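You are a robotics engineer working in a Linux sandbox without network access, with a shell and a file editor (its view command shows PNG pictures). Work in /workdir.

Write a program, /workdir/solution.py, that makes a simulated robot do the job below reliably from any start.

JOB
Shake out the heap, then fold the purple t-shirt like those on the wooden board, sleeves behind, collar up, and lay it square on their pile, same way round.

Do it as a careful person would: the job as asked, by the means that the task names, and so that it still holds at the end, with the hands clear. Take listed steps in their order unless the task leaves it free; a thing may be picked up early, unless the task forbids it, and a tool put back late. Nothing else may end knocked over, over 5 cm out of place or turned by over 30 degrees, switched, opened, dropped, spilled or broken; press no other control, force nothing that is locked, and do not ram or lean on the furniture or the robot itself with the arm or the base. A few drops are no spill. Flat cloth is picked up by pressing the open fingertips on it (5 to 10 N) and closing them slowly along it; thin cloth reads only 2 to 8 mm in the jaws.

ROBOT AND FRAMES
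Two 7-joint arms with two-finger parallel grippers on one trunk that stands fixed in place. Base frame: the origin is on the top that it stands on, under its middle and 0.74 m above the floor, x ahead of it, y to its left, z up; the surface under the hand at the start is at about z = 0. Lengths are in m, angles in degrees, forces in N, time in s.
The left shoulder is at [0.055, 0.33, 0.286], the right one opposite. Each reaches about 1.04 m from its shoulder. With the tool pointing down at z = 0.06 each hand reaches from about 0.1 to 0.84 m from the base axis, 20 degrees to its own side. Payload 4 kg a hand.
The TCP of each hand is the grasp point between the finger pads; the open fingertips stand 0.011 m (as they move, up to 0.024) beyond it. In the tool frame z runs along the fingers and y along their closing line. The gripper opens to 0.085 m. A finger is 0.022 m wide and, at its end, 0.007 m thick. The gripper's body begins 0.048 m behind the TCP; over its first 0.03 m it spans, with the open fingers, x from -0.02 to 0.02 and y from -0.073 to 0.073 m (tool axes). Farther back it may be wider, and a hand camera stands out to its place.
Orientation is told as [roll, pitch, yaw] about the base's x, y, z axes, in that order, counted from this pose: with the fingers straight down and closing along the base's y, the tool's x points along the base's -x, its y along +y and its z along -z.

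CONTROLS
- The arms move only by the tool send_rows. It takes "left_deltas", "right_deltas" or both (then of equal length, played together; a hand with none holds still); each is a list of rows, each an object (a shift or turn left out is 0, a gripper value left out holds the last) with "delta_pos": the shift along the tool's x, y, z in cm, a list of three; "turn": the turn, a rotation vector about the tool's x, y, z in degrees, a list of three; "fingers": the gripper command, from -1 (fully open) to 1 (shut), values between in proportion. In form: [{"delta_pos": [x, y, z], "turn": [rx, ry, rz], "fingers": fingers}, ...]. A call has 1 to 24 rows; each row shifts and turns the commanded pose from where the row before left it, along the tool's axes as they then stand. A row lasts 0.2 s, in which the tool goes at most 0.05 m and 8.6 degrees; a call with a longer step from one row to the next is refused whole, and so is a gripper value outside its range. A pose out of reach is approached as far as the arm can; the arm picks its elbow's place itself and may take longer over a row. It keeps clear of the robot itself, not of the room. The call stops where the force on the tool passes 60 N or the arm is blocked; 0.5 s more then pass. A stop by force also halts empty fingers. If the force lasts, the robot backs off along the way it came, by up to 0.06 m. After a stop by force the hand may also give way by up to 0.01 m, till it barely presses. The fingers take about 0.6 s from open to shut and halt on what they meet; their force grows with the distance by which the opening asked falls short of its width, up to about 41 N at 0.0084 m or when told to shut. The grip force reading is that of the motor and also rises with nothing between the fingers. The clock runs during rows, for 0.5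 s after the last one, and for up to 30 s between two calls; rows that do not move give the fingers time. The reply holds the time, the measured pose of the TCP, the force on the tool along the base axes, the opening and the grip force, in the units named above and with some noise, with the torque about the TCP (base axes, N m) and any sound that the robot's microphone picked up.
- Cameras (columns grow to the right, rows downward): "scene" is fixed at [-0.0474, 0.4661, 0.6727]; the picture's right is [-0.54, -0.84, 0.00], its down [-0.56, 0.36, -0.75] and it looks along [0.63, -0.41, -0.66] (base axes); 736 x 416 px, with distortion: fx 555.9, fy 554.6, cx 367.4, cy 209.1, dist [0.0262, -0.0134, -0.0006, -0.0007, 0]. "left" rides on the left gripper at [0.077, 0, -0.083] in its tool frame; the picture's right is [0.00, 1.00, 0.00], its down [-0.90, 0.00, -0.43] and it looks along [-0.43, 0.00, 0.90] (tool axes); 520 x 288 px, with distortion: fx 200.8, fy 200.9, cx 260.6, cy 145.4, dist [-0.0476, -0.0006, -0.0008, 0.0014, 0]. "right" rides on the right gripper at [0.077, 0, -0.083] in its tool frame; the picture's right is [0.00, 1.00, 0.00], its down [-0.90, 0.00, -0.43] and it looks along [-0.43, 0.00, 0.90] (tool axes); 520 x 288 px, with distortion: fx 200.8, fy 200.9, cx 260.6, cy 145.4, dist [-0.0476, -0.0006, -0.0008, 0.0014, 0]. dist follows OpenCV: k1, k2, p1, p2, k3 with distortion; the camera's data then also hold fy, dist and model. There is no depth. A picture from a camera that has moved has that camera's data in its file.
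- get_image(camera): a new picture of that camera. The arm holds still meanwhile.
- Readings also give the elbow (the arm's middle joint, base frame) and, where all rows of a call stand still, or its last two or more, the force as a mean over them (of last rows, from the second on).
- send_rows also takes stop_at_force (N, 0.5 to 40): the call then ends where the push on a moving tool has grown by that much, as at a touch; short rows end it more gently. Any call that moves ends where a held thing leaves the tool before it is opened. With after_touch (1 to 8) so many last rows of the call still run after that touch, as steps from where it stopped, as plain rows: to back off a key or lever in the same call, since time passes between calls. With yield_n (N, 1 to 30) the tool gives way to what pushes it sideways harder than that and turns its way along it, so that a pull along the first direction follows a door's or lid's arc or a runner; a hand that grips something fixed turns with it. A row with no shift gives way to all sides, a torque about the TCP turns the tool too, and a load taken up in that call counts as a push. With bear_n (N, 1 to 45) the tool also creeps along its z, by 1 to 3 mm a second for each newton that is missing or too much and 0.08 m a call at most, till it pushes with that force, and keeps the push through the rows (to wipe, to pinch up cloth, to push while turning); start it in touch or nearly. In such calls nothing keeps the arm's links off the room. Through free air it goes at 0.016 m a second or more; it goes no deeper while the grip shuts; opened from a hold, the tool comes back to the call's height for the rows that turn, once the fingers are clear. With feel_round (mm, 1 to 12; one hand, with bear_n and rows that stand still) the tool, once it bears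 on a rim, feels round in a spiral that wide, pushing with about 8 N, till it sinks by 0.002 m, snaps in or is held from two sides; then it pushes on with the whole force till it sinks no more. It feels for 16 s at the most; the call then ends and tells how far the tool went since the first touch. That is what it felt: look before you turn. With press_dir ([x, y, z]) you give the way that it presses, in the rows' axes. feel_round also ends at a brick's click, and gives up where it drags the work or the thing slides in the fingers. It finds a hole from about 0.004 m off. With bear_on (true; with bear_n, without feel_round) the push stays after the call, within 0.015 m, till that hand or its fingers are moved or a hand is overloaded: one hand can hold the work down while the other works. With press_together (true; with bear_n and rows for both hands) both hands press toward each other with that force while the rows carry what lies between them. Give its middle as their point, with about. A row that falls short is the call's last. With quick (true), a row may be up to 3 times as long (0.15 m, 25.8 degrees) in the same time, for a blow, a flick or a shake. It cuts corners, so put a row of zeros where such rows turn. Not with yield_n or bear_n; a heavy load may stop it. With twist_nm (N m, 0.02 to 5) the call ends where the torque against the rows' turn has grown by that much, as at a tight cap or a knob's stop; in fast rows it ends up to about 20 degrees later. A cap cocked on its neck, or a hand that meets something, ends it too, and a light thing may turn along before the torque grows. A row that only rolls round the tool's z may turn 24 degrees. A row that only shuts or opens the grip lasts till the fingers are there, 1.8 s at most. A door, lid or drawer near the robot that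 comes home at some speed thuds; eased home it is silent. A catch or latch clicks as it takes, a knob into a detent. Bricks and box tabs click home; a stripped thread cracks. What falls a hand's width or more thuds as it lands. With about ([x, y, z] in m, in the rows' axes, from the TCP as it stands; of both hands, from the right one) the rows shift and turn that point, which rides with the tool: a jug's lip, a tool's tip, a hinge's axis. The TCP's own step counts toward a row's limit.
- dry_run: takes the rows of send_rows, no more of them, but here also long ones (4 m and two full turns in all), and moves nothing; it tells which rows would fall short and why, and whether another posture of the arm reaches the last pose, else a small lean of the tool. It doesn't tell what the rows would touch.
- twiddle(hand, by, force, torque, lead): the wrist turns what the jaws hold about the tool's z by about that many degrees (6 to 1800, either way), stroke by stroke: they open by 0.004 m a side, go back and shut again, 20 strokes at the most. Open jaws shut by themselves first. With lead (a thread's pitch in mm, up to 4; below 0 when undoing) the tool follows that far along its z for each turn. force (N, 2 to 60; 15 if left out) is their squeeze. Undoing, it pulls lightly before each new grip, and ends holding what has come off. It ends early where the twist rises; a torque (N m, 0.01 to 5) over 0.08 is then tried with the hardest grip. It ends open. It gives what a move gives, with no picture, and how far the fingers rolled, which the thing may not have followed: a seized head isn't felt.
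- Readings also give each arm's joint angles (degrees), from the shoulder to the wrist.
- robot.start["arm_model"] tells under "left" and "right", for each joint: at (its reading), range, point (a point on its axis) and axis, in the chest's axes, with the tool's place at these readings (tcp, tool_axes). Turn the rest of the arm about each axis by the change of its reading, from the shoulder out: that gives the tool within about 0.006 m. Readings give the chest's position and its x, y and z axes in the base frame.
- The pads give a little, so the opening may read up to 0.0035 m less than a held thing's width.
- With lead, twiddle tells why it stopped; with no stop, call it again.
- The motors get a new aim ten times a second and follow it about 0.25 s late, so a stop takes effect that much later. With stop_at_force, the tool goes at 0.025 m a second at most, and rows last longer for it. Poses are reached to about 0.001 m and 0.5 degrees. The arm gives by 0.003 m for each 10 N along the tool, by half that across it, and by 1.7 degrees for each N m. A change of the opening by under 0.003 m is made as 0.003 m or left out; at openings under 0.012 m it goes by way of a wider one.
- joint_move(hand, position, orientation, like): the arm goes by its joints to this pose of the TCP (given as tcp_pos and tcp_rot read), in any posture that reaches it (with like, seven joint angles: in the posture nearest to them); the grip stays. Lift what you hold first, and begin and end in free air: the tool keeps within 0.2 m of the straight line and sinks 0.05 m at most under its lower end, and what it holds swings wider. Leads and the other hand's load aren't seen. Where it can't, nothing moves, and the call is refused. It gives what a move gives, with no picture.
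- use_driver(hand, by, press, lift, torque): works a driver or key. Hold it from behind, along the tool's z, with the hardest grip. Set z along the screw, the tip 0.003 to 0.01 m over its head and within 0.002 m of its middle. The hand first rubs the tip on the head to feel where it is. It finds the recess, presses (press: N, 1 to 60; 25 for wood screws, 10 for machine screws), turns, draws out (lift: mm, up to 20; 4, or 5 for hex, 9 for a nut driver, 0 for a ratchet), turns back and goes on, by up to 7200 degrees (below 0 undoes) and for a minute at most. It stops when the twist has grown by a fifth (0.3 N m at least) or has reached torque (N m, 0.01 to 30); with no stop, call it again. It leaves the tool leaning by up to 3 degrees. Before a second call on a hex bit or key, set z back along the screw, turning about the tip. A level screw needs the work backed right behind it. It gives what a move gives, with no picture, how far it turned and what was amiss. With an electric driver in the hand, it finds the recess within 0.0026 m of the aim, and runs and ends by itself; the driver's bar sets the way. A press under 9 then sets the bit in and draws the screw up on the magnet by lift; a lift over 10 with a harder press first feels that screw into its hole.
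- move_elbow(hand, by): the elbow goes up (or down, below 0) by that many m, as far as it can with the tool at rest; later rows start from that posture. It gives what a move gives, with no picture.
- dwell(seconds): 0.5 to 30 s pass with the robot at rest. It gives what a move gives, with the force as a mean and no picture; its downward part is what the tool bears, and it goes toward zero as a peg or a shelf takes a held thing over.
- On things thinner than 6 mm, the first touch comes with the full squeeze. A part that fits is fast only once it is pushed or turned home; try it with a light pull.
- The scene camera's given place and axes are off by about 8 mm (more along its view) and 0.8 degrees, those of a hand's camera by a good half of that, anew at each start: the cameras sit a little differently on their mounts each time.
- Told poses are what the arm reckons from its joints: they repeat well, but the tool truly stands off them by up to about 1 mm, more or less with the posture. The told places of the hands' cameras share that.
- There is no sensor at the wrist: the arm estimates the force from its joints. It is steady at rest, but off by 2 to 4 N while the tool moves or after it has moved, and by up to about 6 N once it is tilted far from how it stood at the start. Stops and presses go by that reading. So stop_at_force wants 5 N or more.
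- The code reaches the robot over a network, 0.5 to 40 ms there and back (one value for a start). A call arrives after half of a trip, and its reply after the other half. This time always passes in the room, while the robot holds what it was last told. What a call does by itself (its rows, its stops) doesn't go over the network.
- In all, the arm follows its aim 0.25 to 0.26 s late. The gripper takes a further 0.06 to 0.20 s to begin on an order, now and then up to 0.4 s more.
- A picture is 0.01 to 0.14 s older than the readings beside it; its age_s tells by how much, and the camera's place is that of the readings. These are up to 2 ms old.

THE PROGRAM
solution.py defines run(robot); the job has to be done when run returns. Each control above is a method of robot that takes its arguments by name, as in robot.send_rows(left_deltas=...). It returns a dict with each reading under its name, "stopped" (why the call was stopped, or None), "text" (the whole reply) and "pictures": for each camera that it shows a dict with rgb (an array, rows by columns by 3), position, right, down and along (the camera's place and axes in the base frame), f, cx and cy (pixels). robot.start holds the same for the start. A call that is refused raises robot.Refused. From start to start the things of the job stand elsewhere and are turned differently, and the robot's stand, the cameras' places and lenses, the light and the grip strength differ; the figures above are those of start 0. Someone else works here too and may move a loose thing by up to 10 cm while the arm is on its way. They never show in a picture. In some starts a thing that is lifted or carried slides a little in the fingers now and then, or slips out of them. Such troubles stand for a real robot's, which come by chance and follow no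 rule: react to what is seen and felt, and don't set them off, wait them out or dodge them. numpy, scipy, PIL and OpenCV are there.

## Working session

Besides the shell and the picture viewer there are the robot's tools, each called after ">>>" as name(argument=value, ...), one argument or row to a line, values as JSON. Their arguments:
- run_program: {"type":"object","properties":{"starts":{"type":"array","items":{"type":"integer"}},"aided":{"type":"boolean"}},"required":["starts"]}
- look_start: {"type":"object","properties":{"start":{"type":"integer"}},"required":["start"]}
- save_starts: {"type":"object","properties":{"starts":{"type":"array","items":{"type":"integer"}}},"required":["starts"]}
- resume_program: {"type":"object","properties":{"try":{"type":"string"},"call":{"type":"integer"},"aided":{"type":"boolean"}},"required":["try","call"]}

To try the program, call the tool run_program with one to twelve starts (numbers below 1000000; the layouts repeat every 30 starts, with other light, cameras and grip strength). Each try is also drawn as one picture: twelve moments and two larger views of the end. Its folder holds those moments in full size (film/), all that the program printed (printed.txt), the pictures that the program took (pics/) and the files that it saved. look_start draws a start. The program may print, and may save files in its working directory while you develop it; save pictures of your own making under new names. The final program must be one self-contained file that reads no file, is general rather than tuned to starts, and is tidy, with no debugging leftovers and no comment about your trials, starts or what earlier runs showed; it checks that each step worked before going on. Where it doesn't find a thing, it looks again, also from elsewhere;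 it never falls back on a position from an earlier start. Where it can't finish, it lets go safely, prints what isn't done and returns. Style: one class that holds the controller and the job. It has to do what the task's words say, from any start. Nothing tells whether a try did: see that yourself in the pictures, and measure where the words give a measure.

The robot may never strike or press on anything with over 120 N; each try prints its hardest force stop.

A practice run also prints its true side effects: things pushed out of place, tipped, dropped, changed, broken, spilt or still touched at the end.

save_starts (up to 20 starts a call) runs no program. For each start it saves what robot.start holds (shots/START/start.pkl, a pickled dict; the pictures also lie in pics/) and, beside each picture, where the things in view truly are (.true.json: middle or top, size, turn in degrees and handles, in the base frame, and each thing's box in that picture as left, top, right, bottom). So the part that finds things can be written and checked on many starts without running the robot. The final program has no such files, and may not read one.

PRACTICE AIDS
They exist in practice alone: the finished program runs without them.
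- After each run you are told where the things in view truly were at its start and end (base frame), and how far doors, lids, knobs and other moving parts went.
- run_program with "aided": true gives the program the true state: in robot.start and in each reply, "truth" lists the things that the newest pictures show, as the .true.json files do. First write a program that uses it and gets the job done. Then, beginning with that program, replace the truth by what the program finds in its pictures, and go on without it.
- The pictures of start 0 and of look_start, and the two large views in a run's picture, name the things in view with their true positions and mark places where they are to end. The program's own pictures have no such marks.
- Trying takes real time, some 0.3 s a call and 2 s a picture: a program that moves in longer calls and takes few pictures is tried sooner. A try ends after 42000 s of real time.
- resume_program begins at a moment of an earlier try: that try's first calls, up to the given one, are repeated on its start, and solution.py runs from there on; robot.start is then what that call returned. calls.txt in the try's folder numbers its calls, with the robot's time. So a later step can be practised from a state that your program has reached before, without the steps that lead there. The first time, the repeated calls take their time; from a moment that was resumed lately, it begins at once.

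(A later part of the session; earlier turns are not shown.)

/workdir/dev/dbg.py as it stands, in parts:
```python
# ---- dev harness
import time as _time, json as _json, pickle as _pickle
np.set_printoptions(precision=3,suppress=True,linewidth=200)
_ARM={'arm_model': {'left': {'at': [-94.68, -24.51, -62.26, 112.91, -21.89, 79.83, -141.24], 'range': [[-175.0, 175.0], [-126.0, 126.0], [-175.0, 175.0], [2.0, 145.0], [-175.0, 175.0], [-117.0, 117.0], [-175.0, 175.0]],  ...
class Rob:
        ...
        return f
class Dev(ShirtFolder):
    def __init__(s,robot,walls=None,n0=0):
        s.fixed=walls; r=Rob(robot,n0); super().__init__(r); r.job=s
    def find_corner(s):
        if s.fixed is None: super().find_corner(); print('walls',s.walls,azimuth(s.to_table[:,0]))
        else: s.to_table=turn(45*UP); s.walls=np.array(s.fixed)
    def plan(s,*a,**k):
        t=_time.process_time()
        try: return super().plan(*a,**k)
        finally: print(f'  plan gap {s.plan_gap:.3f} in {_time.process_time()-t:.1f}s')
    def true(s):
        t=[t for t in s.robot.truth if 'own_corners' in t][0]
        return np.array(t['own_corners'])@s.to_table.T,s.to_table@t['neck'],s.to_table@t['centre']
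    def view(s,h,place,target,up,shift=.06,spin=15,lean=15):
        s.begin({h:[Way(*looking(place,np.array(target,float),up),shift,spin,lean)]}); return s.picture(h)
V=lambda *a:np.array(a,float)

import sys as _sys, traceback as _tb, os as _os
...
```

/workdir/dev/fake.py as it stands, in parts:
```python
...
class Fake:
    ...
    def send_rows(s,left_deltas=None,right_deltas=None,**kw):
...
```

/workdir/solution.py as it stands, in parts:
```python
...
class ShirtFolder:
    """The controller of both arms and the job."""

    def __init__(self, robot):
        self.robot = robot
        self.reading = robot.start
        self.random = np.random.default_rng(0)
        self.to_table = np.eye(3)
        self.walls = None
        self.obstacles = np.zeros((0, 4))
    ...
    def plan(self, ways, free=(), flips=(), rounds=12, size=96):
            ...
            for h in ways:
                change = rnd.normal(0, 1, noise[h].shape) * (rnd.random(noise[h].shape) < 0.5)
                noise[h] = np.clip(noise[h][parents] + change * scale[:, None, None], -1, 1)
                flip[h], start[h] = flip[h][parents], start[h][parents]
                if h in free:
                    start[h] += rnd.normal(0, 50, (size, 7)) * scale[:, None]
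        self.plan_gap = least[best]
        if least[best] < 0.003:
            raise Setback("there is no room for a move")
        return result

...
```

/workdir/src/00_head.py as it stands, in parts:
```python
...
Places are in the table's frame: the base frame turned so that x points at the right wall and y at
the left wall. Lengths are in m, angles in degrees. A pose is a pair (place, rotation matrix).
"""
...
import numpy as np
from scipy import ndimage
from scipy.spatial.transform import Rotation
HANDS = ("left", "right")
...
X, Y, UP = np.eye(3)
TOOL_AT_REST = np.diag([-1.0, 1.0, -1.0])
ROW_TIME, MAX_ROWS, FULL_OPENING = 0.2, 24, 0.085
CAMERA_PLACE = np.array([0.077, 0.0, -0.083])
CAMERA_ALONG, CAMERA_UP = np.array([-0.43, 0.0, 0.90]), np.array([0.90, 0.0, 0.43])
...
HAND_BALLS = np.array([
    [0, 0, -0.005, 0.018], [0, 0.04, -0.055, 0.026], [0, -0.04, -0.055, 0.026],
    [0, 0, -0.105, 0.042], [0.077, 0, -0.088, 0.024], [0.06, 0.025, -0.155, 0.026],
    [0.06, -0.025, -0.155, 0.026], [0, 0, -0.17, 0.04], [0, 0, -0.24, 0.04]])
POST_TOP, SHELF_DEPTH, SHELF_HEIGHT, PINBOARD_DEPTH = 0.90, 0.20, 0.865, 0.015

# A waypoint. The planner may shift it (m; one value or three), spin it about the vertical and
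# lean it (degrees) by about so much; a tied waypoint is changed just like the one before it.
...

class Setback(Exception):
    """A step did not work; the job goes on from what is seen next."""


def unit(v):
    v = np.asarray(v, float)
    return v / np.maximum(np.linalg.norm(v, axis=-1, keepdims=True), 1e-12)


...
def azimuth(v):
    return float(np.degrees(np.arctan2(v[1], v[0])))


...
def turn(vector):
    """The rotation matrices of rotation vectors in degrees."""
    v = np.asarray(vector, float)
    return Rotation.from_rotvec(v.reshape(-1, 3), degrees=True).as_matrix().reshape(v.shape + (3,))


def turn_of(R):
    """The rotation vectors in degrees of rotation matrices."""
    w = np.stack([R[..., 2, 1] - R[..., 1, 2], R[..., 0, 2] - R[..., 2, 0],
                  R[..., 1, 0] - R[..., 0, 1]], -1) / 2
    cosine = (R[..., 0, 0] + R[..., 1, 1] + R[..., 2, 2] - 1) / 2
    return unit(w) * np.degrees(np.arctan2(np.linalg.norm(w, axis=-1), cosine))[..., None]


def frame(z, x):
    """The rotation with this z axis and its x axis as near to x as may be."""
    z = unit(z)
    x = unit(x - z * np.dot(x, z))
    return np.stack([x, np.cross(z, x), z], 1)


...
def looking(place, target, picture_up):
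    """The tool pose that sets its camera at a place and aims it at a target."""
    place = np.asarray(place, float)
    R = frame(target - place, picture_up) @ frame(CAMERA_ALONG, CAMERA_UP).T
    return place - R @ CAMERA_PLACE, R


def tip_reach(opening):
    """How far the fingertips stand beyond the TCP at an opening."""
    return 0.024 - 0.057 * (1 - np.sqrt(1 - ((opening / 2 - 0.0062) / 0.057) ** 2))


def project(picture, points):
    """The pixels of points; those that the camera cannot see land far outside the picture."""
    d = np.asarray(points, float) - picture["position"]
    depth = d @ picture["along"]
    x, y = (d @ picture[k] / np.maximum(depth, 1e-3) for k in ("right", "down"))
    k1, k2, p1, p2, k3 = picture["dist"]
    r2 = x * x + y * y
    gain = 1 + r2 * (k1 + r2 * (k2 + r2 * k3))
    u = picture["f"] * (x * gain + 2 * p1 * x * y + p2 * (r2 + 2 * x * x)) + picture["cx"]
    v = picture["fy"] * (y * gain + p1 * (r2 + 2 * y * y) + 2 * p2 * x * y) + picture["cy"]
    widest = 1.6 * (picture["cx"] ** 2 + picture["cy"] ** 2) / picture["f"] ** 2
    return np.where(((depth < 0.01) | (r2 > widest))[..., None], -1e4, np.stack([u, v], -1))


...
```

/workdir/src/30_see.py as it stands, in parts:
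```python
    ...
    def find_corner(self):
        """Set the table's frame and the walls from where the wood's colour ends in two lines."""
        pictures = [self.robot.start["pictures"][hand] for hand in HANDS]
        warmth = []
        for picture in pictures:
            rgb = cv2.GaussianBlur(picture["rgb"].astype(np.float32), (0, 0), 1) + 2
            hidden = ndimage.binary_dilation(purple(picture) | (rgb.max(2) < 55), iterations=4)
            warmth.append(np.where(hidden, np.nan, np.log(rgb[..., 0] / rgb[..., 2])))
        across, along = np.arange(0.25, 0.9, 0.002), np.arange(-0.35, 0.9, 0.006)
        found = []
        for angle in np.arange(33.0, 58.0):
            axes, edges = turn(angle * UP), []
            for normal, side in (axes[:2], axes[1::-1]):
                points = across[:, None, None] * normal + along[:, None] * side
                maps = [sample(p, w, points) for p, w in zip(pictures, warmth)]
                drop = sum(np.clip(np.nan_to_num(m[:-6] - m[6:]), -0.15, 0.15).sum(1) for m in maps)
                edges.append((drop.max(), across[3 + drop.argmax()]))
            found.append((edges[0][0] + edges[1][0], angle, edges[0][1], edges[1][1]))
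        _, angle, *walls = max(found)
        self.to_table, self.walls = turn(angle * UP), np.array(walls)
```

View /workdir/runs/009_start5/film.png

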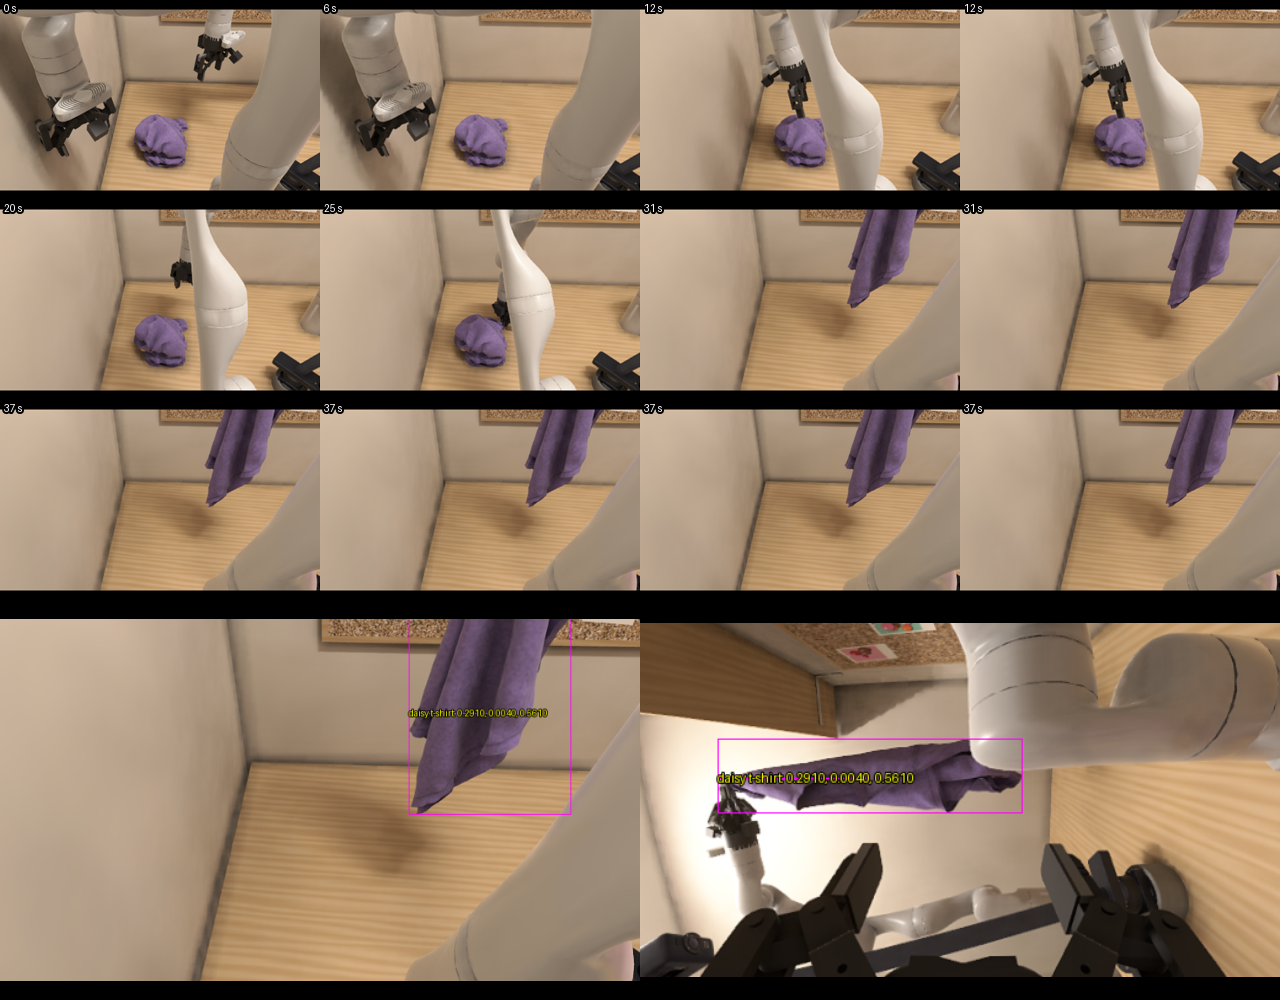

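View /workdir/runs/008_start5/pics/004_right.png

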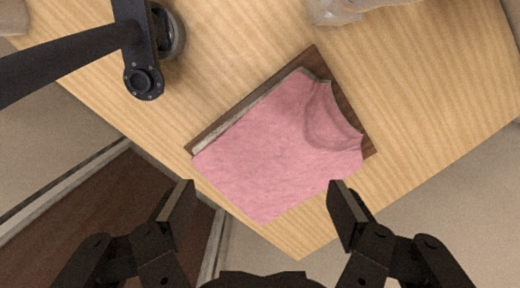

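```bash
cd /workdir && which gcc cc g++ clang; python3 -c "import numpy,scipy,cv2,sys;print(numpy.__version__,scipy.__version__,cv2.__version__,sys.version)"; cat dev/kin.py; cat runs/009_start5/printed.txt | head -40; cat runs/009_start5/calls.txt | head -30
```

```text
2.3.5 1.16.1 4.12.0 3.13.15 (main, Aug  5 2026, 12:25:43) [GCC 15.3.0]
import numpy as np, pickle
from scipy.spatial.transform import Rotation as Rot
R0=np.diag([-1.,1.,-1.])
def Rm(rpy): return Rot.from_euler('xyz',rpy,degrees=True).as_matrix()@R0
def rpy(R): return Rot.from_matrix(R@R0).as_euler('xyz',degrees=True)
def rod(a,t):
    K=np.array([[0,-a[2],a[1]],[a[2],0,-a[0]],[-a[1],a[0],0]])
    return np.eye(3)+np.sin(t)*K+(1-np.cos(t))*K@K
class Arm:
    def __init__(s,start,h):
        m=start['arm_model'][h]; c=np.array(start['chest position'])
        s.q0=np.array(m['at']); s.rng=np.array(m['range']); s.pt=np.array(m['point'])+c
        s.ax=np.array(m['axis']); s.ax/=np.linalg.norm(s.ax,axis=1)[:,None]
        s.tcp=np.array(m['tcp'])+c; s.Rt=Rot.from_matrix(np.array(m['tool_axes']).T).as_matrix()
    def fk(s,q):
        R=np.eye(3);t=np.zeros(3);P=[];A=[]
        for i in range(7):
            P.append(R@s.pt[i]+t);A.append(R@s.ax[i])
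            Ri=rod(s.ax[i],np.radians(q[i]-s.q0[i]))
            t=t+R@(s.pt[i]-Ri@s.pt[i]);R=R@Ri
        return R@s.tcp+t,R@s.Rt,np.array(P),np.array(A)
    def ik(s,p,R,q,it=100):
        q=np.array(q,float)
        for _ in range(it):
            t,Rt,P,A=s.fk(q)
            e=np.r_[p-t,0.3*Rot.from_matrix(R@Rt.T).as_rotvec()]
            if np.linalg.norm(e)<1e-4: return q,True
            J=np.vstack([np.cross(A,t-P).T,0.3*A.T])
            for k in range(3):
                dq=np.degrees(J.T@np.linalg.solve(J@J.T+1e-4*np.eye(6),e))
                lim=((q>=s.rng[:,1]-1e-6)&(dq>0))|((q<=s.rng[:,0]+1e-6)&(dq<0))
                if not lim.any(): break
                J[:,lim]=0
            dq*=min(1,15/np.abs(dq).max())
            q=np.clip(q+dq,s.rng[:,0],s.rng[:,1])
        return q,False
if __name__=='__main__':
    np.set_printoptions(precision=4,suppress=True)
    for i in (0,1,5):
        st=pickle.load(open(f'shots/{i}/start.pkl','rb'))
        for h in ('left','right'):
            a=Arm(st,h); t,R,P,A=a.fk(np.zeros(7)); print(h,t,'\n',R,'\n',np.hstack([P,A]))
walls [0.544 0.634] 45.00000000000001
  plan gap 0.030 in 0.0s
#1 t4.4 rt4 send r[ 0.183 -0.277  0.336] q[58, -60, -114, 110, 14, 109, 146] Fz2.5 w0.0853  
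#2 t5.7 rt4 join r[ 0.183 -0.277  0.337] q[61, -68, -104, 110, 13, 107, 157] Fz0.8 w0.0853  
#3 t6.4 rt5 send r[ 0.183 -0.277  0.337] q[61, -68, -104, 110, 13, 107, 157] Fz0.9 w0.0853  
#4 pic right own [[0.141, 0.337, 0.004], [0.129, 0.444, 0.002], [0.263, 0.334, 0.012], [0.078, 0.371, 0.001]] neck [0.194 0.536 0.004] open 0.12
  plan gap 0.045 in 0.1s
#5 t10.1 rt8 join l[0.028 0.489 0.287] q[-18, 14, -20, 97, 1, 85, -92] Fz-2.9 w0.0853  
#6 t12.4 rt9 join l[0.094 0.429 0.275] q[-8, 20, -28, 94, 2, 86, -62] Fz-1.1 w0.0853  
#7 t14.7 rt11 join l[0.143 0.349 0.265] q[4, 25, -31, 91, 2, 86, -31] Fz-1.3 w0.0853  
#8 t17.2 rt13 join l[0.197 0.348 0.227] q[15, 25, -23, 93, 5, 73, 5] Fz-1.5 w0.0853  
#9 t19.7 rt14 join l[0.252 0.344 0.2  ] q[25, 26, -17, 94, 9, 61, 41] Fz0.3 w0.0853  
#10 t20.9 rt15 send l[0.251 0.343 0.2  ] q[24, 26, -17, 94, 8, 61, 41] Fz0.0 w0.0605  
#11 t22.3 rt19 send l[0.253 0.342 0.023] q[28, 43, -12, 105, 14, 34, 35] Fz3.3 w0.0608  
#12 t24.8 rt51 send l[0.253 0.342 0.028] q[28, 42, -12, 105, 14, 34, 35] Fz3.8 w0.0031  
#13 t30.7 rt115 send l[0.169 0.201 0.971] q[39, -16, -20, 51, 17, 52, -16] Fz-3.3 w0.0031  
#14 pic right own [[0.183, 0.269, 0.2], [0.249, 0.158, 0.421], [0.18, 0.2, 0.991], [0.274, 0.192, 0.303]] neck [0.148 0.141 0.642] open 0.06
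#15 pic scene own [[0.182, 0.27, 0.2], [0.249, 0.16, 0.421], [0.18, 0.2, 0.991], [0.274, 0.194, 0.303]] neck [0.148 0.14  0.642] open 0.06
#16 t36.6 rt175 send l[0.169 0.201 0.971] q[40, -16, -19, 51, 18, 52, -17] Fz-2.8 w0.0031  
#17 pic right own [[0.191, 0.273, 0.195], [0.244, 0.159, 0.42], [0.181, 0.199, 0.991], [0.27, 0.192, 0.301]] neck [0.145 0.145 0.641] open 0.07
#18 pic scene own [[0.191, 0.273, 0.195], [0.244, 0.159, 0.42], [0.181, 0.199, 0.991], [0.269, 0.192, 0.301]] neck [0.145 0.145 0.641] open 0.07
#19 pic left own [[0.19, 0.272, 0.196], [0.243, 0.158, 0.42], [0.181, 0.199, 0.991], [0.269, 0.192, 0.301]] neck [0.144 0.146 0.641] open 0.07
1 4.4 s send_rows
2 5.7 s joint_move
3 6.4 s send_rows
4 6.4 s get_image
5 10.1 s joint_move
6 12.4 s joint_move
7 14.7 s joint_move
8 17.2 s joint_move
9 19.7 s joint_move
10 20.9 s send_rows
11 22.3 s send_rows
12 24.8 s send_rows
13 30.7 s send_rows
14 30.7 s get_image
15 30.7 s get_image
16 36.6 s send_rows
17 36.6 s get_image
18 36.7 s get_image
19 36.7 s get_imagewhich: no gcc in (/usr/local/sbin:/usr/local/bin:/usr/sbin:/usr/bin:/sbin:/bin)
which: no cc in (/usr/local/sbin:/usr/local/bin:/usr/sbin:/usr/bin:/sbin:/bin)
which: no g++ in (/usr/local/sbin:/usr/local/bin:/usr/sbin:/usr/bin:/sbin:/bin)
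which: no clang in (/usr/local/sbin:/usr/local/bin:/usr/sbin:/usr/bin:/sbin:/bin)
```

```bash
cd /workdir && mkdir -p old && cp -r src old/src1 && python3 - <<'E'
import re
s=open('src/00_head.py').read()
a=s.index('# A waypoint.'); b=s.index('class Setback')
s=s[:a]+'''# Where a hand's shut fingertips are to go and how the tool is to stand, with the tolerances of the
# place, of the closing line's azimuth (spin) and slope (tilt), and of the fingers' direction (lean).
# hang is the length of the cloth below the hand; the way to a free goal is the planner's choice.
Goal = namedtuple("Goal", "p R shift spin tilt lean hang free",
                  defaults=(0.001, 2.0, 1.0, 2.0, 0.0, False))


'''+s[b:]
s=s.replace('from scipy import ndimage','from scipy import linalg, ndimage')
s=s.replace('ROW_TIME, MAX_ROWS, FULL_OPENING = 0.2, 24, 0.085','ROW_TIME, MAX_ROWS, FULL_OPENING, TIP = 0.2, 24, 0.085, 0.024')
s=s.replace('''CAMERA_PLACE = np.array([0.077, 0.0, -0.083])''','''CAMERA_PLACE = np.array([0.077, 0.0, -0.083 - TIP])''')
s=s.replace('''    """The tool pose that sets its camera at a place and aims it at a target."""''','''    """The pose that sets a hand's camera at a place and aims it at a target."""''')
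a=s.index('def tip_reach'); b=s.index('def project')
s=s[:a]+'''def tip_setback(opening):
    """How far the fingertips draw back along the tool as they open."""
    return 0.057 * (1 - np.sqrt(1 - ((opening / 2 - 0.0062) / 0.057) ** 2))


def below(values, limit):
    return np.maximum(limit - values, 0)


'''+s[b:]
s=s.replace('''the left wall. Lengths are in m, angles in degrees. A pose is a pair (place, rotation matrix).''','''the left wall. Lengths are in m, angles in degrees. A hand's pose is the place of its shut fingertips
and the rotation matrix of the tool.''')
open('src/00_head.py','w').write(s)
E
cat > src/10_plan.py <<'E'
class ShirtFolder:
    """The controller of both arms and the job."""

    def __init__(self, robot):
        self.robot = robot
        self.reading = robot.start
        self.random = np.random.default_rng(0)
        self.to_table, self.walls = self.find_corner()
        self.arms = {hand: self.arm_model(hand) for hand in HANDS}
        self.aim = {hand: self.pose(hand) for hand in HANDS}
        self.floor = 0.17

    # ---------------------------------------------------------------- kinematics

    def arm_model(self, hand):
        start = self.robot.start
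        model = start["arm_model"][hand]
        axes = np.array(start["chest axes"]) @ self.to_table.T
        origin = self.to_table @ start["chest position"]
        axis = unit(model["axis"] @ axes)
        tool = np.array(model["tool_axes"]) @ axes
        return dict(at=np.array(model["at"]), range=np.array(model["range"]), axis=axis,
                    cross=np.array([np.cross(np.eye(3), a) for a in axis]),
                    point=model["point"] @ axes + origin, tool=frame(tool[2], tool[0]),
                    tip=model["tcp"] @ axes + origin + TIP * tool[2])

    def forward(self, hand, q):
        """For n postures: the fingertips, the tool's axes, the joints' points and the Jacobian."""
        arm, n = self.arms[hand], len(q)
        angle = np.radians(q - arm["at"])[:, :, None, None]
        K = arm["cross"]
        turns = np.eye(3) + np.sin(angle) * K + (1 - np.cos(angle)) * (K @ K)
        R, shift = np.tile(np.eye(3), (n, 1, 1)), np.zeros((n, 3))
        points, axes = np.empty((2, n, 7, 3))
        for i in range(7):
            points[:, i], axes[:, i] = R @ arm["point"][i] + shift, R @ arm["axis"][i]
            R = R @ turns[:, i]
            shift = points[:, i] - R @ arm["point"][i]
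        tip = R @ arm["tip"] + shift
        return tip, R @ arm["tool"], points, np.dstack([np.cross(axes, tip[:, None] - points), axes])

    def follow(self, hand, q, p, R, turning, steps):
        """Postures near q that come close to poses; turning weighs the rotation against the place."""
        limits = self.arms[hand]["range"]
        weight = np.repeat([1.0, turning], 3)
        for _ in range(steps):
            tip, tool, _, J = self.forward(hand, q)
            error = np.hstack([p - tip, np.radians(turn_of(R @ tool.transpose(0, 2, 1)))]) * weight
            J = J * weight
            gram = J.transpose(0, 2, 1) @ J + 1e-3 * np.eye(6)
            dq = np.degrees(J @ np.linalg.solve(gram, error[..., None]))[..., 0]
            q = q + dq * np.minimum(1, 30 / (np.abs(dq).max(1, keepdims=True) + 1e-9))
            q = np.clip(q, limits[:, 0] + 8, limits[:, 1] - 8)
        return q

    @staticmethod
    def ball_gaps(a, b):
        """The gap from each ball (place, radius) of a to the nearest one of b, in n scenes."""
        square = ((a[..., :3] ** 2).sum(-1)[:, :, None] + (b[..., :3] ** 2).sum(-1)[:, None]
                  - 2 * a[..., :3] @ b[..., :3].transpose(0, 2, 1))
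        return (np.sqrt(np.abs(square)) - b[:, None, :, 3]).min(2) - a[..., 3]

    @staticmethod
    def post_gaps(balls):
        x, y, z, r = np.moveaxis(balls, 2, 0)
        radial = np.hypot(x, y)
        return np.minimum(np.hypot(radial, below(POST_TOP, z)) - 0.025,
                          np.hypot(below(0.09, radial), below(0.11, z))) - r

    def arm_terms(self, hand, q, track):
        """For n postures and their goals: weighted faults, the least gap, and the arm's balls."""
        tip, tool, points, J = self.forward(hand, q)
        shoulder, elbow, wrist = points[:, 1], points[:, 3], points[:, 5]
        centres = [shoulder * [1, 1, k] for k in (0.2, 0.45, 0.72)]
        centres += [shoulder + (elbow - shoulder) * k for k in (0, 0.2, 0.4, 0.6, 0.8)]
        centres += [elbow + J[:, 3, 3:] * k for k in (-0.02, 0.02)]
        centres += [elbow + (wrist - elbow) * k for k in (0.25, 0.5, 0.75, 1)]
        gripper = tip[:, None] + (HAND_BALLS[:, :3] - TIP * UP) @ tool.transpose(0, 2, 1)
        radii = np.r_[[0.05] * 3, 0.06, [0.05] * 6, [0.045] * 4, HAND_BALLS[:, 3]]
        balls = np.dstack([np.hstack([np.stack(centres, 1), gripper]), np.tile(radii, (len(q), 1))])
        x, y, z, r = np.moveaxis(balls[:, 4:], 2, 0)
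        shelf = np.hypot(below(x, self.walls[0] - SHELF_DEPTH), below(z, SHELF_HEIGHT))
        pinboard = PINBOARD_DEPTH * np.clip(z / 0.1 - 1, 0, 1)
        gaps = np.hstack([np.minimum(shelf, self.walls[0] - x - pinboard) - r, self.walls[1] - y - r,
                          self.post_gaps(balls[:, 4:]), np.delete(z - r, 10, 1) + 0.015,
                          self.ball_gaps(balls[:, 13:], balls[:, :7]) - 0.01])
        limits = self.arms[hand]["range"]
        ends = np.minimum(q - limits[:, 0], limits[:, 1] - q)
        # The joint motion that only swings the elbow, and its size: zero at a singularity.
        swing = np.stack([(-1) ** i * np.linalg.det(np.delete(J, i, 1)) for i in range(7)], 1)
        faults = np.hstack([
            (tip - track["p"]) * track["p_weight"],
            ((tool - track["R"])[:, :, 1:] * track["R_weight"]).reshape(-1, 6),
            below(gaps, MARGIN) / 0.006, below(ends, 16) / 3,
            below(z - r, track["floor"] - 0.04) / 0.01,
            below(-tool[:, 2, 2:], 0.0) * (track["hang"] > 0) / 0.04,
            below(np.linalg.norm(swing, axis=1, keepdims=True), 0.03) / 0.006])
        return faults, np.minimum(gaps.min(1), ends.min(1) / 500), balls, unit(swing)

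    def pair_terms(self, left, right, tracks):
        """Weighted faults of the arms' balls against each other and the cloth; the least gap."""
        gaps = self.ball_gaps(left[:, 4:], right[:, 4:])
        columns = np.hstack([self.ball_gaps(left[:, 8:], right[:, :4]),
                             self.ball_gaps(right[:, 8:], left[:, :4])])
        gaps = np.hstack([gaps, columns])
        hangs = [track["hang"] for track in tracks]
        a = np.where(hangs[0] > 0, left[:, 14, :3], right[:, 14, :3])
        b = np.where(hangs[1] > 0, right[:, 14, :3], a)
        hang = np.maximum(*hangs)
        cloth = np.stack([a + (b - a) * across - UP * (0.1 + below(0.1, hang) * depth)
                          for across in (0, 0.25, 0.5, 0.75, 1) for depth in (0.1, 0.4, 0.7, 1)], 1)
        cloth = np.dstack([cloth[..., :2], np.maximum(cloth[..., 2], 0), cloth[..., 0] * 0 + 0.04])
        brush = np.minimum(self.ball_gaps(cloth, np.hstack([left[:, :14], right[:, :14]])),
                           self.post_gaps(cloth))
        return (np.hstack([below(gaps, MARGIN + 0.01) / 0.006, below(brush, 0.02) * (hang > 0) / 0.03]),
                gaps.min(1))

    # ---------------------------------------------------------------- planning

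    def tracks(self, stages):
        """Each hand's goals spread over knots, and the number of knots in each stage.

        A hand without a goal in a stage goes where it must to make room for the other.
        """
        lasts = {hand: Goal(*self.aim[hand], None) for hand in HANDS}
        knots, counts = {hand: [] for hand in HANDS}, []
        for stage in stages:
            count = max(FREE_KNOTS if goal.free else int(np.linalg.norm(goal.p - lasts[h].p) / 0.055) + 1
                        for h, goal in stage.items())
            counts.append(count)
            for hand in HANDS:
                last, goal = lasts[hand], stage.get(hand)
                if goal is None:
                    goal = last._replace(shift=1e3, spin=1e6, tilt=1e6, lean=1e6, hang=0.0, free=True)
                before = goal if last.shift is None or goal.free else last
                ends = [np.r_[np.ones(3) * g.shift, np.radians([g.spin, g.spin, g.tilt] + [g.lean] * 3)]
                        for g in (before, goal)]
                rotation = Rotation.from_matrix(goal.R @ last.R.T).as_rotvec(degrees=True)
                for share in np.arange(1, count + 1) / count:
                    between = goal.free and (share < 1 or hand not in stage)
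                    weight = (not between) / (ends[0] + (ends[1] - ends[0]) * share)
                    height = self.aim[hand][0][2] + 0.04 * len(knots[hand])
                    knots[hand].append(dict(
                        p=last.p + (goal.p - last.p) * share, R=turn(rotation * share) @ last.R,
                        p_weight=weight[:3], R_weight=weight[3:].reshape(2, 3).T, hang=[goal.hang],
                        floor=[min(self.floor, height) * between], free=[goal.free],
                        slack=[min(goal.spin, goal.lean, goal.tilt), goal.spin, goal.lean]))
                lasts[hand] = goal
        return [{key: np.array([knot[key] for knot in knots[hand]]) for key in knots[hand][0]}
                for hand in HANDS], counts

    def guesses(self, hand, track, counts, may_flip, n=48):
        """n rough joint paths along a track, and for each whether the tool is rolled half a turn."""
        rnd, q = self.random, np.tile(self.joints(hand), (n, 1))
        flip = np.where(may_flip & (rnd.random(n) < 0.5), -1, 1)
        roll = np.stack([flip, flip, np.ones(n)], 1)[:, None]
        noise = rnd.normal(0, 1, (n, 3)) * rnd.random((n, 1))
        path = []
        for end, count in zip(np.cumsum(counts), counts):
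            tilt, spin, lean = np.minimum(track["slack"][end - 1], 50)
            offset = turn(noise * [(tilt + lean) / 2, (tilt + lean) / 2, spin])
            if not track["p_weight"][end - 1].any():
                path += [q] * count
            elif track["free"][end - 1, 0]:
                seeds = q + rnd.normal(0, 1, (n, 7)) * rnd.uniform(0, 70, (n, 1))
                goal = self.follow(hand, seeds, track["p"][end - 1],
                                   offset @ track["R"][end - 1] * roll, 0.3, 16)
                bow = rnd.normal(0, 1, (n, 7)) * rnd.uniform(0, 20, (n, 1))
                path += [q + (goal - q) * s + bow * np.sin(np.pi * s)
                         for s in np.arange(1, count + 1) / count]
            else:
                for k in range(end - count, end):
                    q = self.follow(hand, q, track["p"][k], offset @ track["R"][k] * roll,
                                    0.3 / (1 + tilt / 8), 2)
                    path.append(q)
            q = path[-1]
        return np.stack(path, 1), roll

    def path_terms(self, Q, tracks):
        """For n paths (n, knots, 14): the faults at each knot, the gaps and the elbows' swings."""
        n, count = Q.shape[:2]
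        tracks = [{k: np.concatenate([v] * n) for k, v in track.items()} for track in tracks]
        q = Q.reshape(-1, 2, 7)
        faults, gaps, balls, swings = zip(*[self.arm_terms(hand, q[:, i], tracks[i])
                                            for i, hand in enumerate(HANDS)])
        pair, gap = self.pair_terms(*balls, tracks)
        return (np.hstack([*faults, pair]).reshape(n, count, -1),
                np.min([*gaps, gap], 0).reshape(n, count), np.stack(swings, 1).reshape(n, count, 2, 7))

    def refine(self, Q, tracks, rounds=36):
        """Bend a path till it meets its goals, keeps clear, and needs no swing of the elbows.

        Rows only steer the tool, and the arm follows them with the least joint motion; so only a
        path without such swings is the one that the arm takes. Gives the path, its cost and flaw.
        """
        count, now = len(Q), np.hstack([self.joints(hand) for hand in HANDS])
        steps = np.eye(count) - np.eye(count, k=-1)
        smooth = steps.T @ steps / 14 ** 2 + np.diff(steps, axis=0).T @ np.diff(steps, axis=0) / 12 ** 2
        smooth = np.kron(smooth, np.diag(np.tile([1, 1, 1, 1, 0.8, 0.8, 0.5], 2)))
        nudges = np.vstack([np.zeros(14), 0.02 * np.eye(14)])[:, None]
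        knot, arm = np.arange(count)[:, None], np.arange(2)

        def measure(Q, faults, swings, slip):
            step = (steps @ (Q - now)).reshape(count, 2, 7)
            mean = (swings + np.vstack([swings[:1], swings[:-1]])) / 2
            drift, offset = (mean * step).sum(2), (Q - now).ravel()
            cost = (faults ** 2).sum() + (drift ** 2).sum() / slip ** 2 + offset @ smooth @ offset
            return cost, step, mean, drift

        for i in range(rounds):
            slip = max(0.5, 12 * 0.7 ** i)
            faults, gaps, swings = self.path_terms(Q + nudges, tracks)
            cost, step, mean, drift = measure(Q, faults[0], swings[0], slip)
            J = (faults[1:] - faults[0]).transpose(1, 0, 2) / 0.02
            bend = (swings[1:] - swings[0]) / 0.02
            D = np.zeros((count, 2, count, 2, 7))
            for lag, sign in ((1, -1), (0, 1)):
                there = np.maximum(knot[:, 0] - lag, 0)
                part = np.einsum("ajkai,kai->kaj", bend.reshape(2, 7, count, 2, 7)[:, :, there], step)
                D[knot, arm, there[:, None], arm] += part / 2 + sign * mean * (knot >= lag)[..., None]
            D = D.reshape(2 * count, -1) / slip
            H = smooth + D.T @ D + linalg.block_diag(*(J @ J.transpose(0, 2, 1)))
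            g = (smooth @ (Q - now).ravel() + D.T @ drift.ravel() / slip
                 + (J @ faults[0][..., None]).ravel())
            bands = np.array([np.pad(np.diagonal(H, -k), (0, k)) for k in range(min(42, len(H)))])
            trials = []
            for damping in (0.002, 0.02, 0.2, 2, 20):
                damped = np.vstack([bands[0] + damping, bands[1:]])
                trials.append(Q - linalg.solveh_banded(damped, g, lower=True).reshape(Q.shape))
            faults, gaps, swings = self.path_terms(np.array(trials), tracks)
            results = [measure(t, f, s, slip) for t, f, s in zip(trials, faults, swings)]
            best = int(np.argmin([result[0] for result in results]))
            Q, gain = trials[best], 1 - results[best][0] / cost
            if slip == 0.5 and gain < 0.012:
                break
        half = (faults.shape[2] - 69) // 2
        miss = np.abs(faults[best][:, np.r_[0:9, half:half + 9]]).max()
        flaw = max(miss / 3.5, (MARGIN - gaps[best].min()) / (MARGIN - 0.006),
                   np.abs(results[best][3].cumsum(0)).max() / 8, np.abs(results[best][1]).max() / 45)
        return Q, results[best][0], flaw

    def plan(self, stages, flips=(), guess=None, attempts=6):
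        """Joint paths of both arms, one for each stage (a goal for one hand or both).

        The hands among flips may stand rolled by half a turn against their goals.
        """
        tracks, counts = self.tracks(stages)
        choices = []
        for hand, track in zip(HANDS, tracks):
            Q, roll = self.guesses(hand, track, counts, hand in flips)
            many = {k: np.concatenate([v] * len(Q)) for k, v in track.items()}
            many["R"] = (track["R"] * roll[:, None]).reshape(-1, 3, 3)
            faults = self.arm_terms(hand, Q.reshape(-1, 7), many)[0].reshape(len(Q), -1)
            moves = np.diff(Q, axis=1, prepend=np.tile(self.joints(hand), (len(Q), 1, 1)))
            cost = 4 * np.log1p(faults ** 2 / 4).sum(1) + (moves ** 2).sum((1, 2)) / 14 ** 2
            choices.append([(cost[i], Q[i], {**track, "R": track["R"] * roll[i]})
                            for i in np.argsort(cost)[:attempts]])
        pairs = [choices[0][i:i + 1] + choices[1][j:j + 1]
                 for i in range(attempts) for j in (i, (i + 1) % attempts, 0)]
        paths = np.array([np.hstack([a[1], b[1]]) for a, b in pairs])
        clashes = self.path_terms(paths, tracks)[0][..., -69:]
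        costs = [a[0] + b[0] for a, b in pairs] + 4 * np.log1p(clashes ** 2 / 4).sum((1, 2))
        results = []
        for i in np.argsort(costs)[:attempts]:
            Q, cost, flaw = self.refine(paths[i], [choice[2] for choice in pairs[i]])
            results.append((max(flaw, 0.6), cost, Q))
            if flaw < 0.6 + 0.08 * len(results):
                break
        flaw, cost, Q = min(results, key=lambda result: result[:2])
        self.verdict = flaw, cost, len(results)
        if flaw > 1:
            raise Setback("there is no room for a move")
        return np.split(Q, np.cumsum(counts)[:-1])

E
sed -i 's/^POST_TOP, SHELF_DEPTH, SHELF_HEIGHT, PINBOARD_DEPTH = .*/&\nMARGIN, FREE_KNOTS = 0.03, 10/' src/00_head.py
cat > src/20_move.py <<'E'
    # ---------------------------------------------------------------- motion

    def joints(self, hand):
        return np.array(self.reading[hand + "_joint angles"], float)

    def pose(self, hand):
        R = Rotation.from_euler("xyz", self.reading[hand + "_tcp_rot"], degrees=True).as_matrix()
        R = self.to_table @ R @ TOOL_AT_REST
        return self.to_table @ self.reading[hand + "_tcp_pos"] + TIP * R[:, 2], R

    def send(self, rows, openings=None, **options):
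        """Send one pose a row for each hand, with openings (one, or one a row). True if all ran."""
        for first in range(0, len(next(iter(rows.values()))), MAX_ROWS):
            deltas = {}
            for hand, poses in rows.items():
                deltas[hand + "_deltas"] = chunk = []
                for i, (p, R) in list(enumerate(poses))[first:first + MAX_ROWS]:
                    p0, R0 = self.aim[hand]
                    shift = p - p0 - TIP * (R - R0)[:, 2]
                    chunk.append({"delta_pos": (100 * R0.T @ shift).tolist(),
                                  "turn": turn_of(R0.T @ R).tolist()})
                    if openings and hand in openings:
                        opening = np.broadcast_to(openings[hand], len(poses))[i]
                        chunk[-1]["fingers"] = float(np.clip(1 - 2 * opening / FULL_OPENING, -1, 1))
                    self.aim[hand] = p, R
            self.reading = self.robot.send_rows(**deltas, **options)
            cut = bool(self.reading["stopped"]) or "out of reach" in self.reading["text"]
            if cut or "bear_n" in options:
                self.aim.update({hand: self.pose(hand) for hand in rows})
            if cut:
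                return False
        return True

    def move(self, poses, speed=0.22, spin=40.0, ease=0.0, least=0.0, openings=None):
        """Take hands through poses in step; ease is the time to get up to speed, least each leg's."""
        knots = {h: [self.aim[h]] + list(path) for h, path in poses.items()}
        legs = {h: [(b[0] - a[0], turn_of(b[1] @ a[1].T)) for a, b in zip(path, path[1:])]
                for h, path in knots.items()}
        lasts = np.max([[max(np.linalg.norm(d) / speed, np.linalg.norm(w) / spin, 1e-4)
                         for d, w in path] for path in legs.values()], 0)
        lasts = np.maximum(lasts, least)
        times = np.r_[0, np.cumsum(lasts)]
        pace = np.convolve(np.ones(int(np.ceil(times[-1] / ROW_TIME))),
                           np.ones(1 + int(round(ease / ROW_TIME))))
        rows = {h: [] for h in poses}
        for time in np.cumsum(pace) / pace.sum() * times[-1]:
            k = min(np.searchsorted(times, time) - 1, len(lasts) - 1)
            share = (time - times[k]) / lasts[k]
            for h in poses:
                (p, R), (d, w) = knots[h][k], legs[h][k]
                rows[h].append((p + d * share, turn(w * share) @ R))
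        if not self.send(rows, openings, **({"quick": True} if speed > 0.225 or spin > 42 else {})):
            raise Setback("a move was cut short: %s" % (self.reading["stopped"] or "out of reach"))

    def play(self, legs, speed=0.35, spin=80.0, ease=0.2, openings=None):
        """Run planned joint paths as rows."""
        Q = np.vstack([np.hstack([self.joints(hand) for hand in HANDS]), *legs])
        dense = np.vstack([Q[0], np.stack([(Q[:-1] + Q[1:]) / 2, Q[1:]], 1).reshape(-1, 14)])
        poses = {hand: list(zip(*self.forward(hand, dense[1:, 7 * i:7 * i + 7])[:2]))
                 for i, hand in enumerate(HANDS)}
        self.move(poses, speed, spin, ease, np.abs(np.diff(dense, axis=0)).max(1) / JOINT_SPEED, openings)

    def go(self, *stages, flips=(), **options):
        self.play(self.plan(stages, flips), **options)

    def keep(self, hand, hang, shift=0.02):
        """The goal of a hand that holds cloth about where it is."""
        return Goal(*self.aim[hand], shift, 30, 30, 30, hang)

E
sed -i 's/^MARGIN, FREE_KNOTS = .*/MARGIN, FREE_KNOTS, JOINT_SPEED = 0.03, 10, 55.0/' src/00_head.py
python3 - <<'E'
s=open('/workdir/src/30_see.py').read()
s=s.replace('''        self.to_table, self.walls = turn(angle * UP), np.array(walls)''','''        return turn(angle * UP), np.array(walls)''').replace('"""Set the table\'s frame and the walls from','"""The table\'s frame and the walls, from')
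open('/workdir/src/30_see.py','w').write(s)
s=open('/workdir/dev/dbg.py').read()
a=s.index('class Dev('); b=s.index('V=lambda')
s=s[:a]+'''class Dev(ShirtFolder):
    def __init__(s,robot,walls=None,n0=0):
        s.fixed=walls; r=Rob(robot,n0); super().__init__(r); r.job=s
    def find_corner(s):
        if s.fixed is not None: return turn(45*UP),np.array(s.fixed)
        T,w=super().find_corner(); print('walls',w,azimuth(T[:,0])); return T,w
    def plan(s,*a,**k):
        t=_time.process_time(); s.verdict=(9,0,0)
        try: return super().plan(*a,**k)
        finally: print('  plan flaw %.2f cost %.0f tries %d'%s.verdict,f'in {_time.process_time()-t:.1f}s')
    def play(s,legs,*a,**k):
        super().play(legs,*a,**k); d=np.hstack([s.joints(h) for h in HANDS])-legs[-1][-1]
        if np.abs(d).max()>4: print('  posture off',d.round())
    def true(s):
        t=[t for t in s.robot.truth if 'own_corners' in t][0]
        return np.array(t['own_corners'])@s.to_table.T,s.to_table@t['neck'],s.to_table@t['centre']
'''+s[b:]
s=s.replace("import time as _time","FAKE=bool(__import__('os').environ.get('FAKE'))\nimport time as _time")
open('/workdir/dev/dbg.py','w').write(s)
E
sed -n 1,60p dev/lib.py | head -30
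```

```text
import numpy as np, json, pickle, time, cv2
from scipy.spatial.transform import Rotation as Rot
np.set_printoptions(precision=3,suppress=True,linewidth=200)
R0=np.diag([-1.,1.,-1.])
def Rm(*rpy): return Rot.from_euler('xyz',rpy,degrees=True).as_matrix()@R0
def rpy(R): return Rot.from_matrix(R@R0).as_euler('xyz',degrees=True)
def unit(v): v=np.array(v,float); return v/np.linalg.norm(v)
def frame(z,x):
    z=unit(z); x=np.array(x,float); x=unit(x-z*(x@z)); return np.stack([x,np.cross(z,x),z],1)
def az(a,e=0): a,e=np.radians([a,e]); return np.array([np.cos(a)*np.cos(e),np.sin(a)*np.cos(e),np.sin(e)])
CAMP=np.array([0.077,0,-0.083]); CAMA=unit([-0.43,0,0.90]); CAMD=unit([-0.9,0,-0.43])
def lookpose(cam,target,up):
    """tool pose for a camera at cam looking at target, picture's up ~ up"""
    a=unit(np.array(target)-cam); W=frame(a,up); L=frame(CAMA,-CAMD); R=W@L.T
    return np.array(cam)-R@CAMP,R
def rod(a,t):
    K=np.array([[0,-a[2],a[1]],[a[2],0,-a[0]],[-a[1],a[0],0]])
    return np.eye(3)+np.sin(t)*K+(1-np.cos(t))*K@K
class Arm:
    def __init__(s,h):
        g=1 if h=='left' else -1
        s.rng=np.array([[-175,175],[-126,126],[-175,175],[2,145],[-175,175],[-117,117],[-175,175]],float)
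        s.pt=np.array([[.06,.33*g,.1575],[.06,.3354*g,.2857],[.06,.3418*g,.4961],[.06,.3354*g,.7065],[.06,.329*g,.915],[.06,.3288*g,1.0209],[.06,.3287*g,1.1884]])
        s.ax=np.array([[0,0,-g],[0,1,0],[0,0,g],[0,1,0],[0,0,g],[0,1,0],[0,0,g]],float)
        s.tcp=np.array([.06,.3287*g,1.3304]); s.Rt=np.diag([-1.,-1,1])
    def fk(s,q):
        R=np.eye(3);t=np.zeros(3);P=[];A=[]
        for i in range(7):
            P.append(R@s.pt[i]+t);A.append(R@s.ax[i])
            Ri=rod(s.ax[i],np.radians(q[i]))
```

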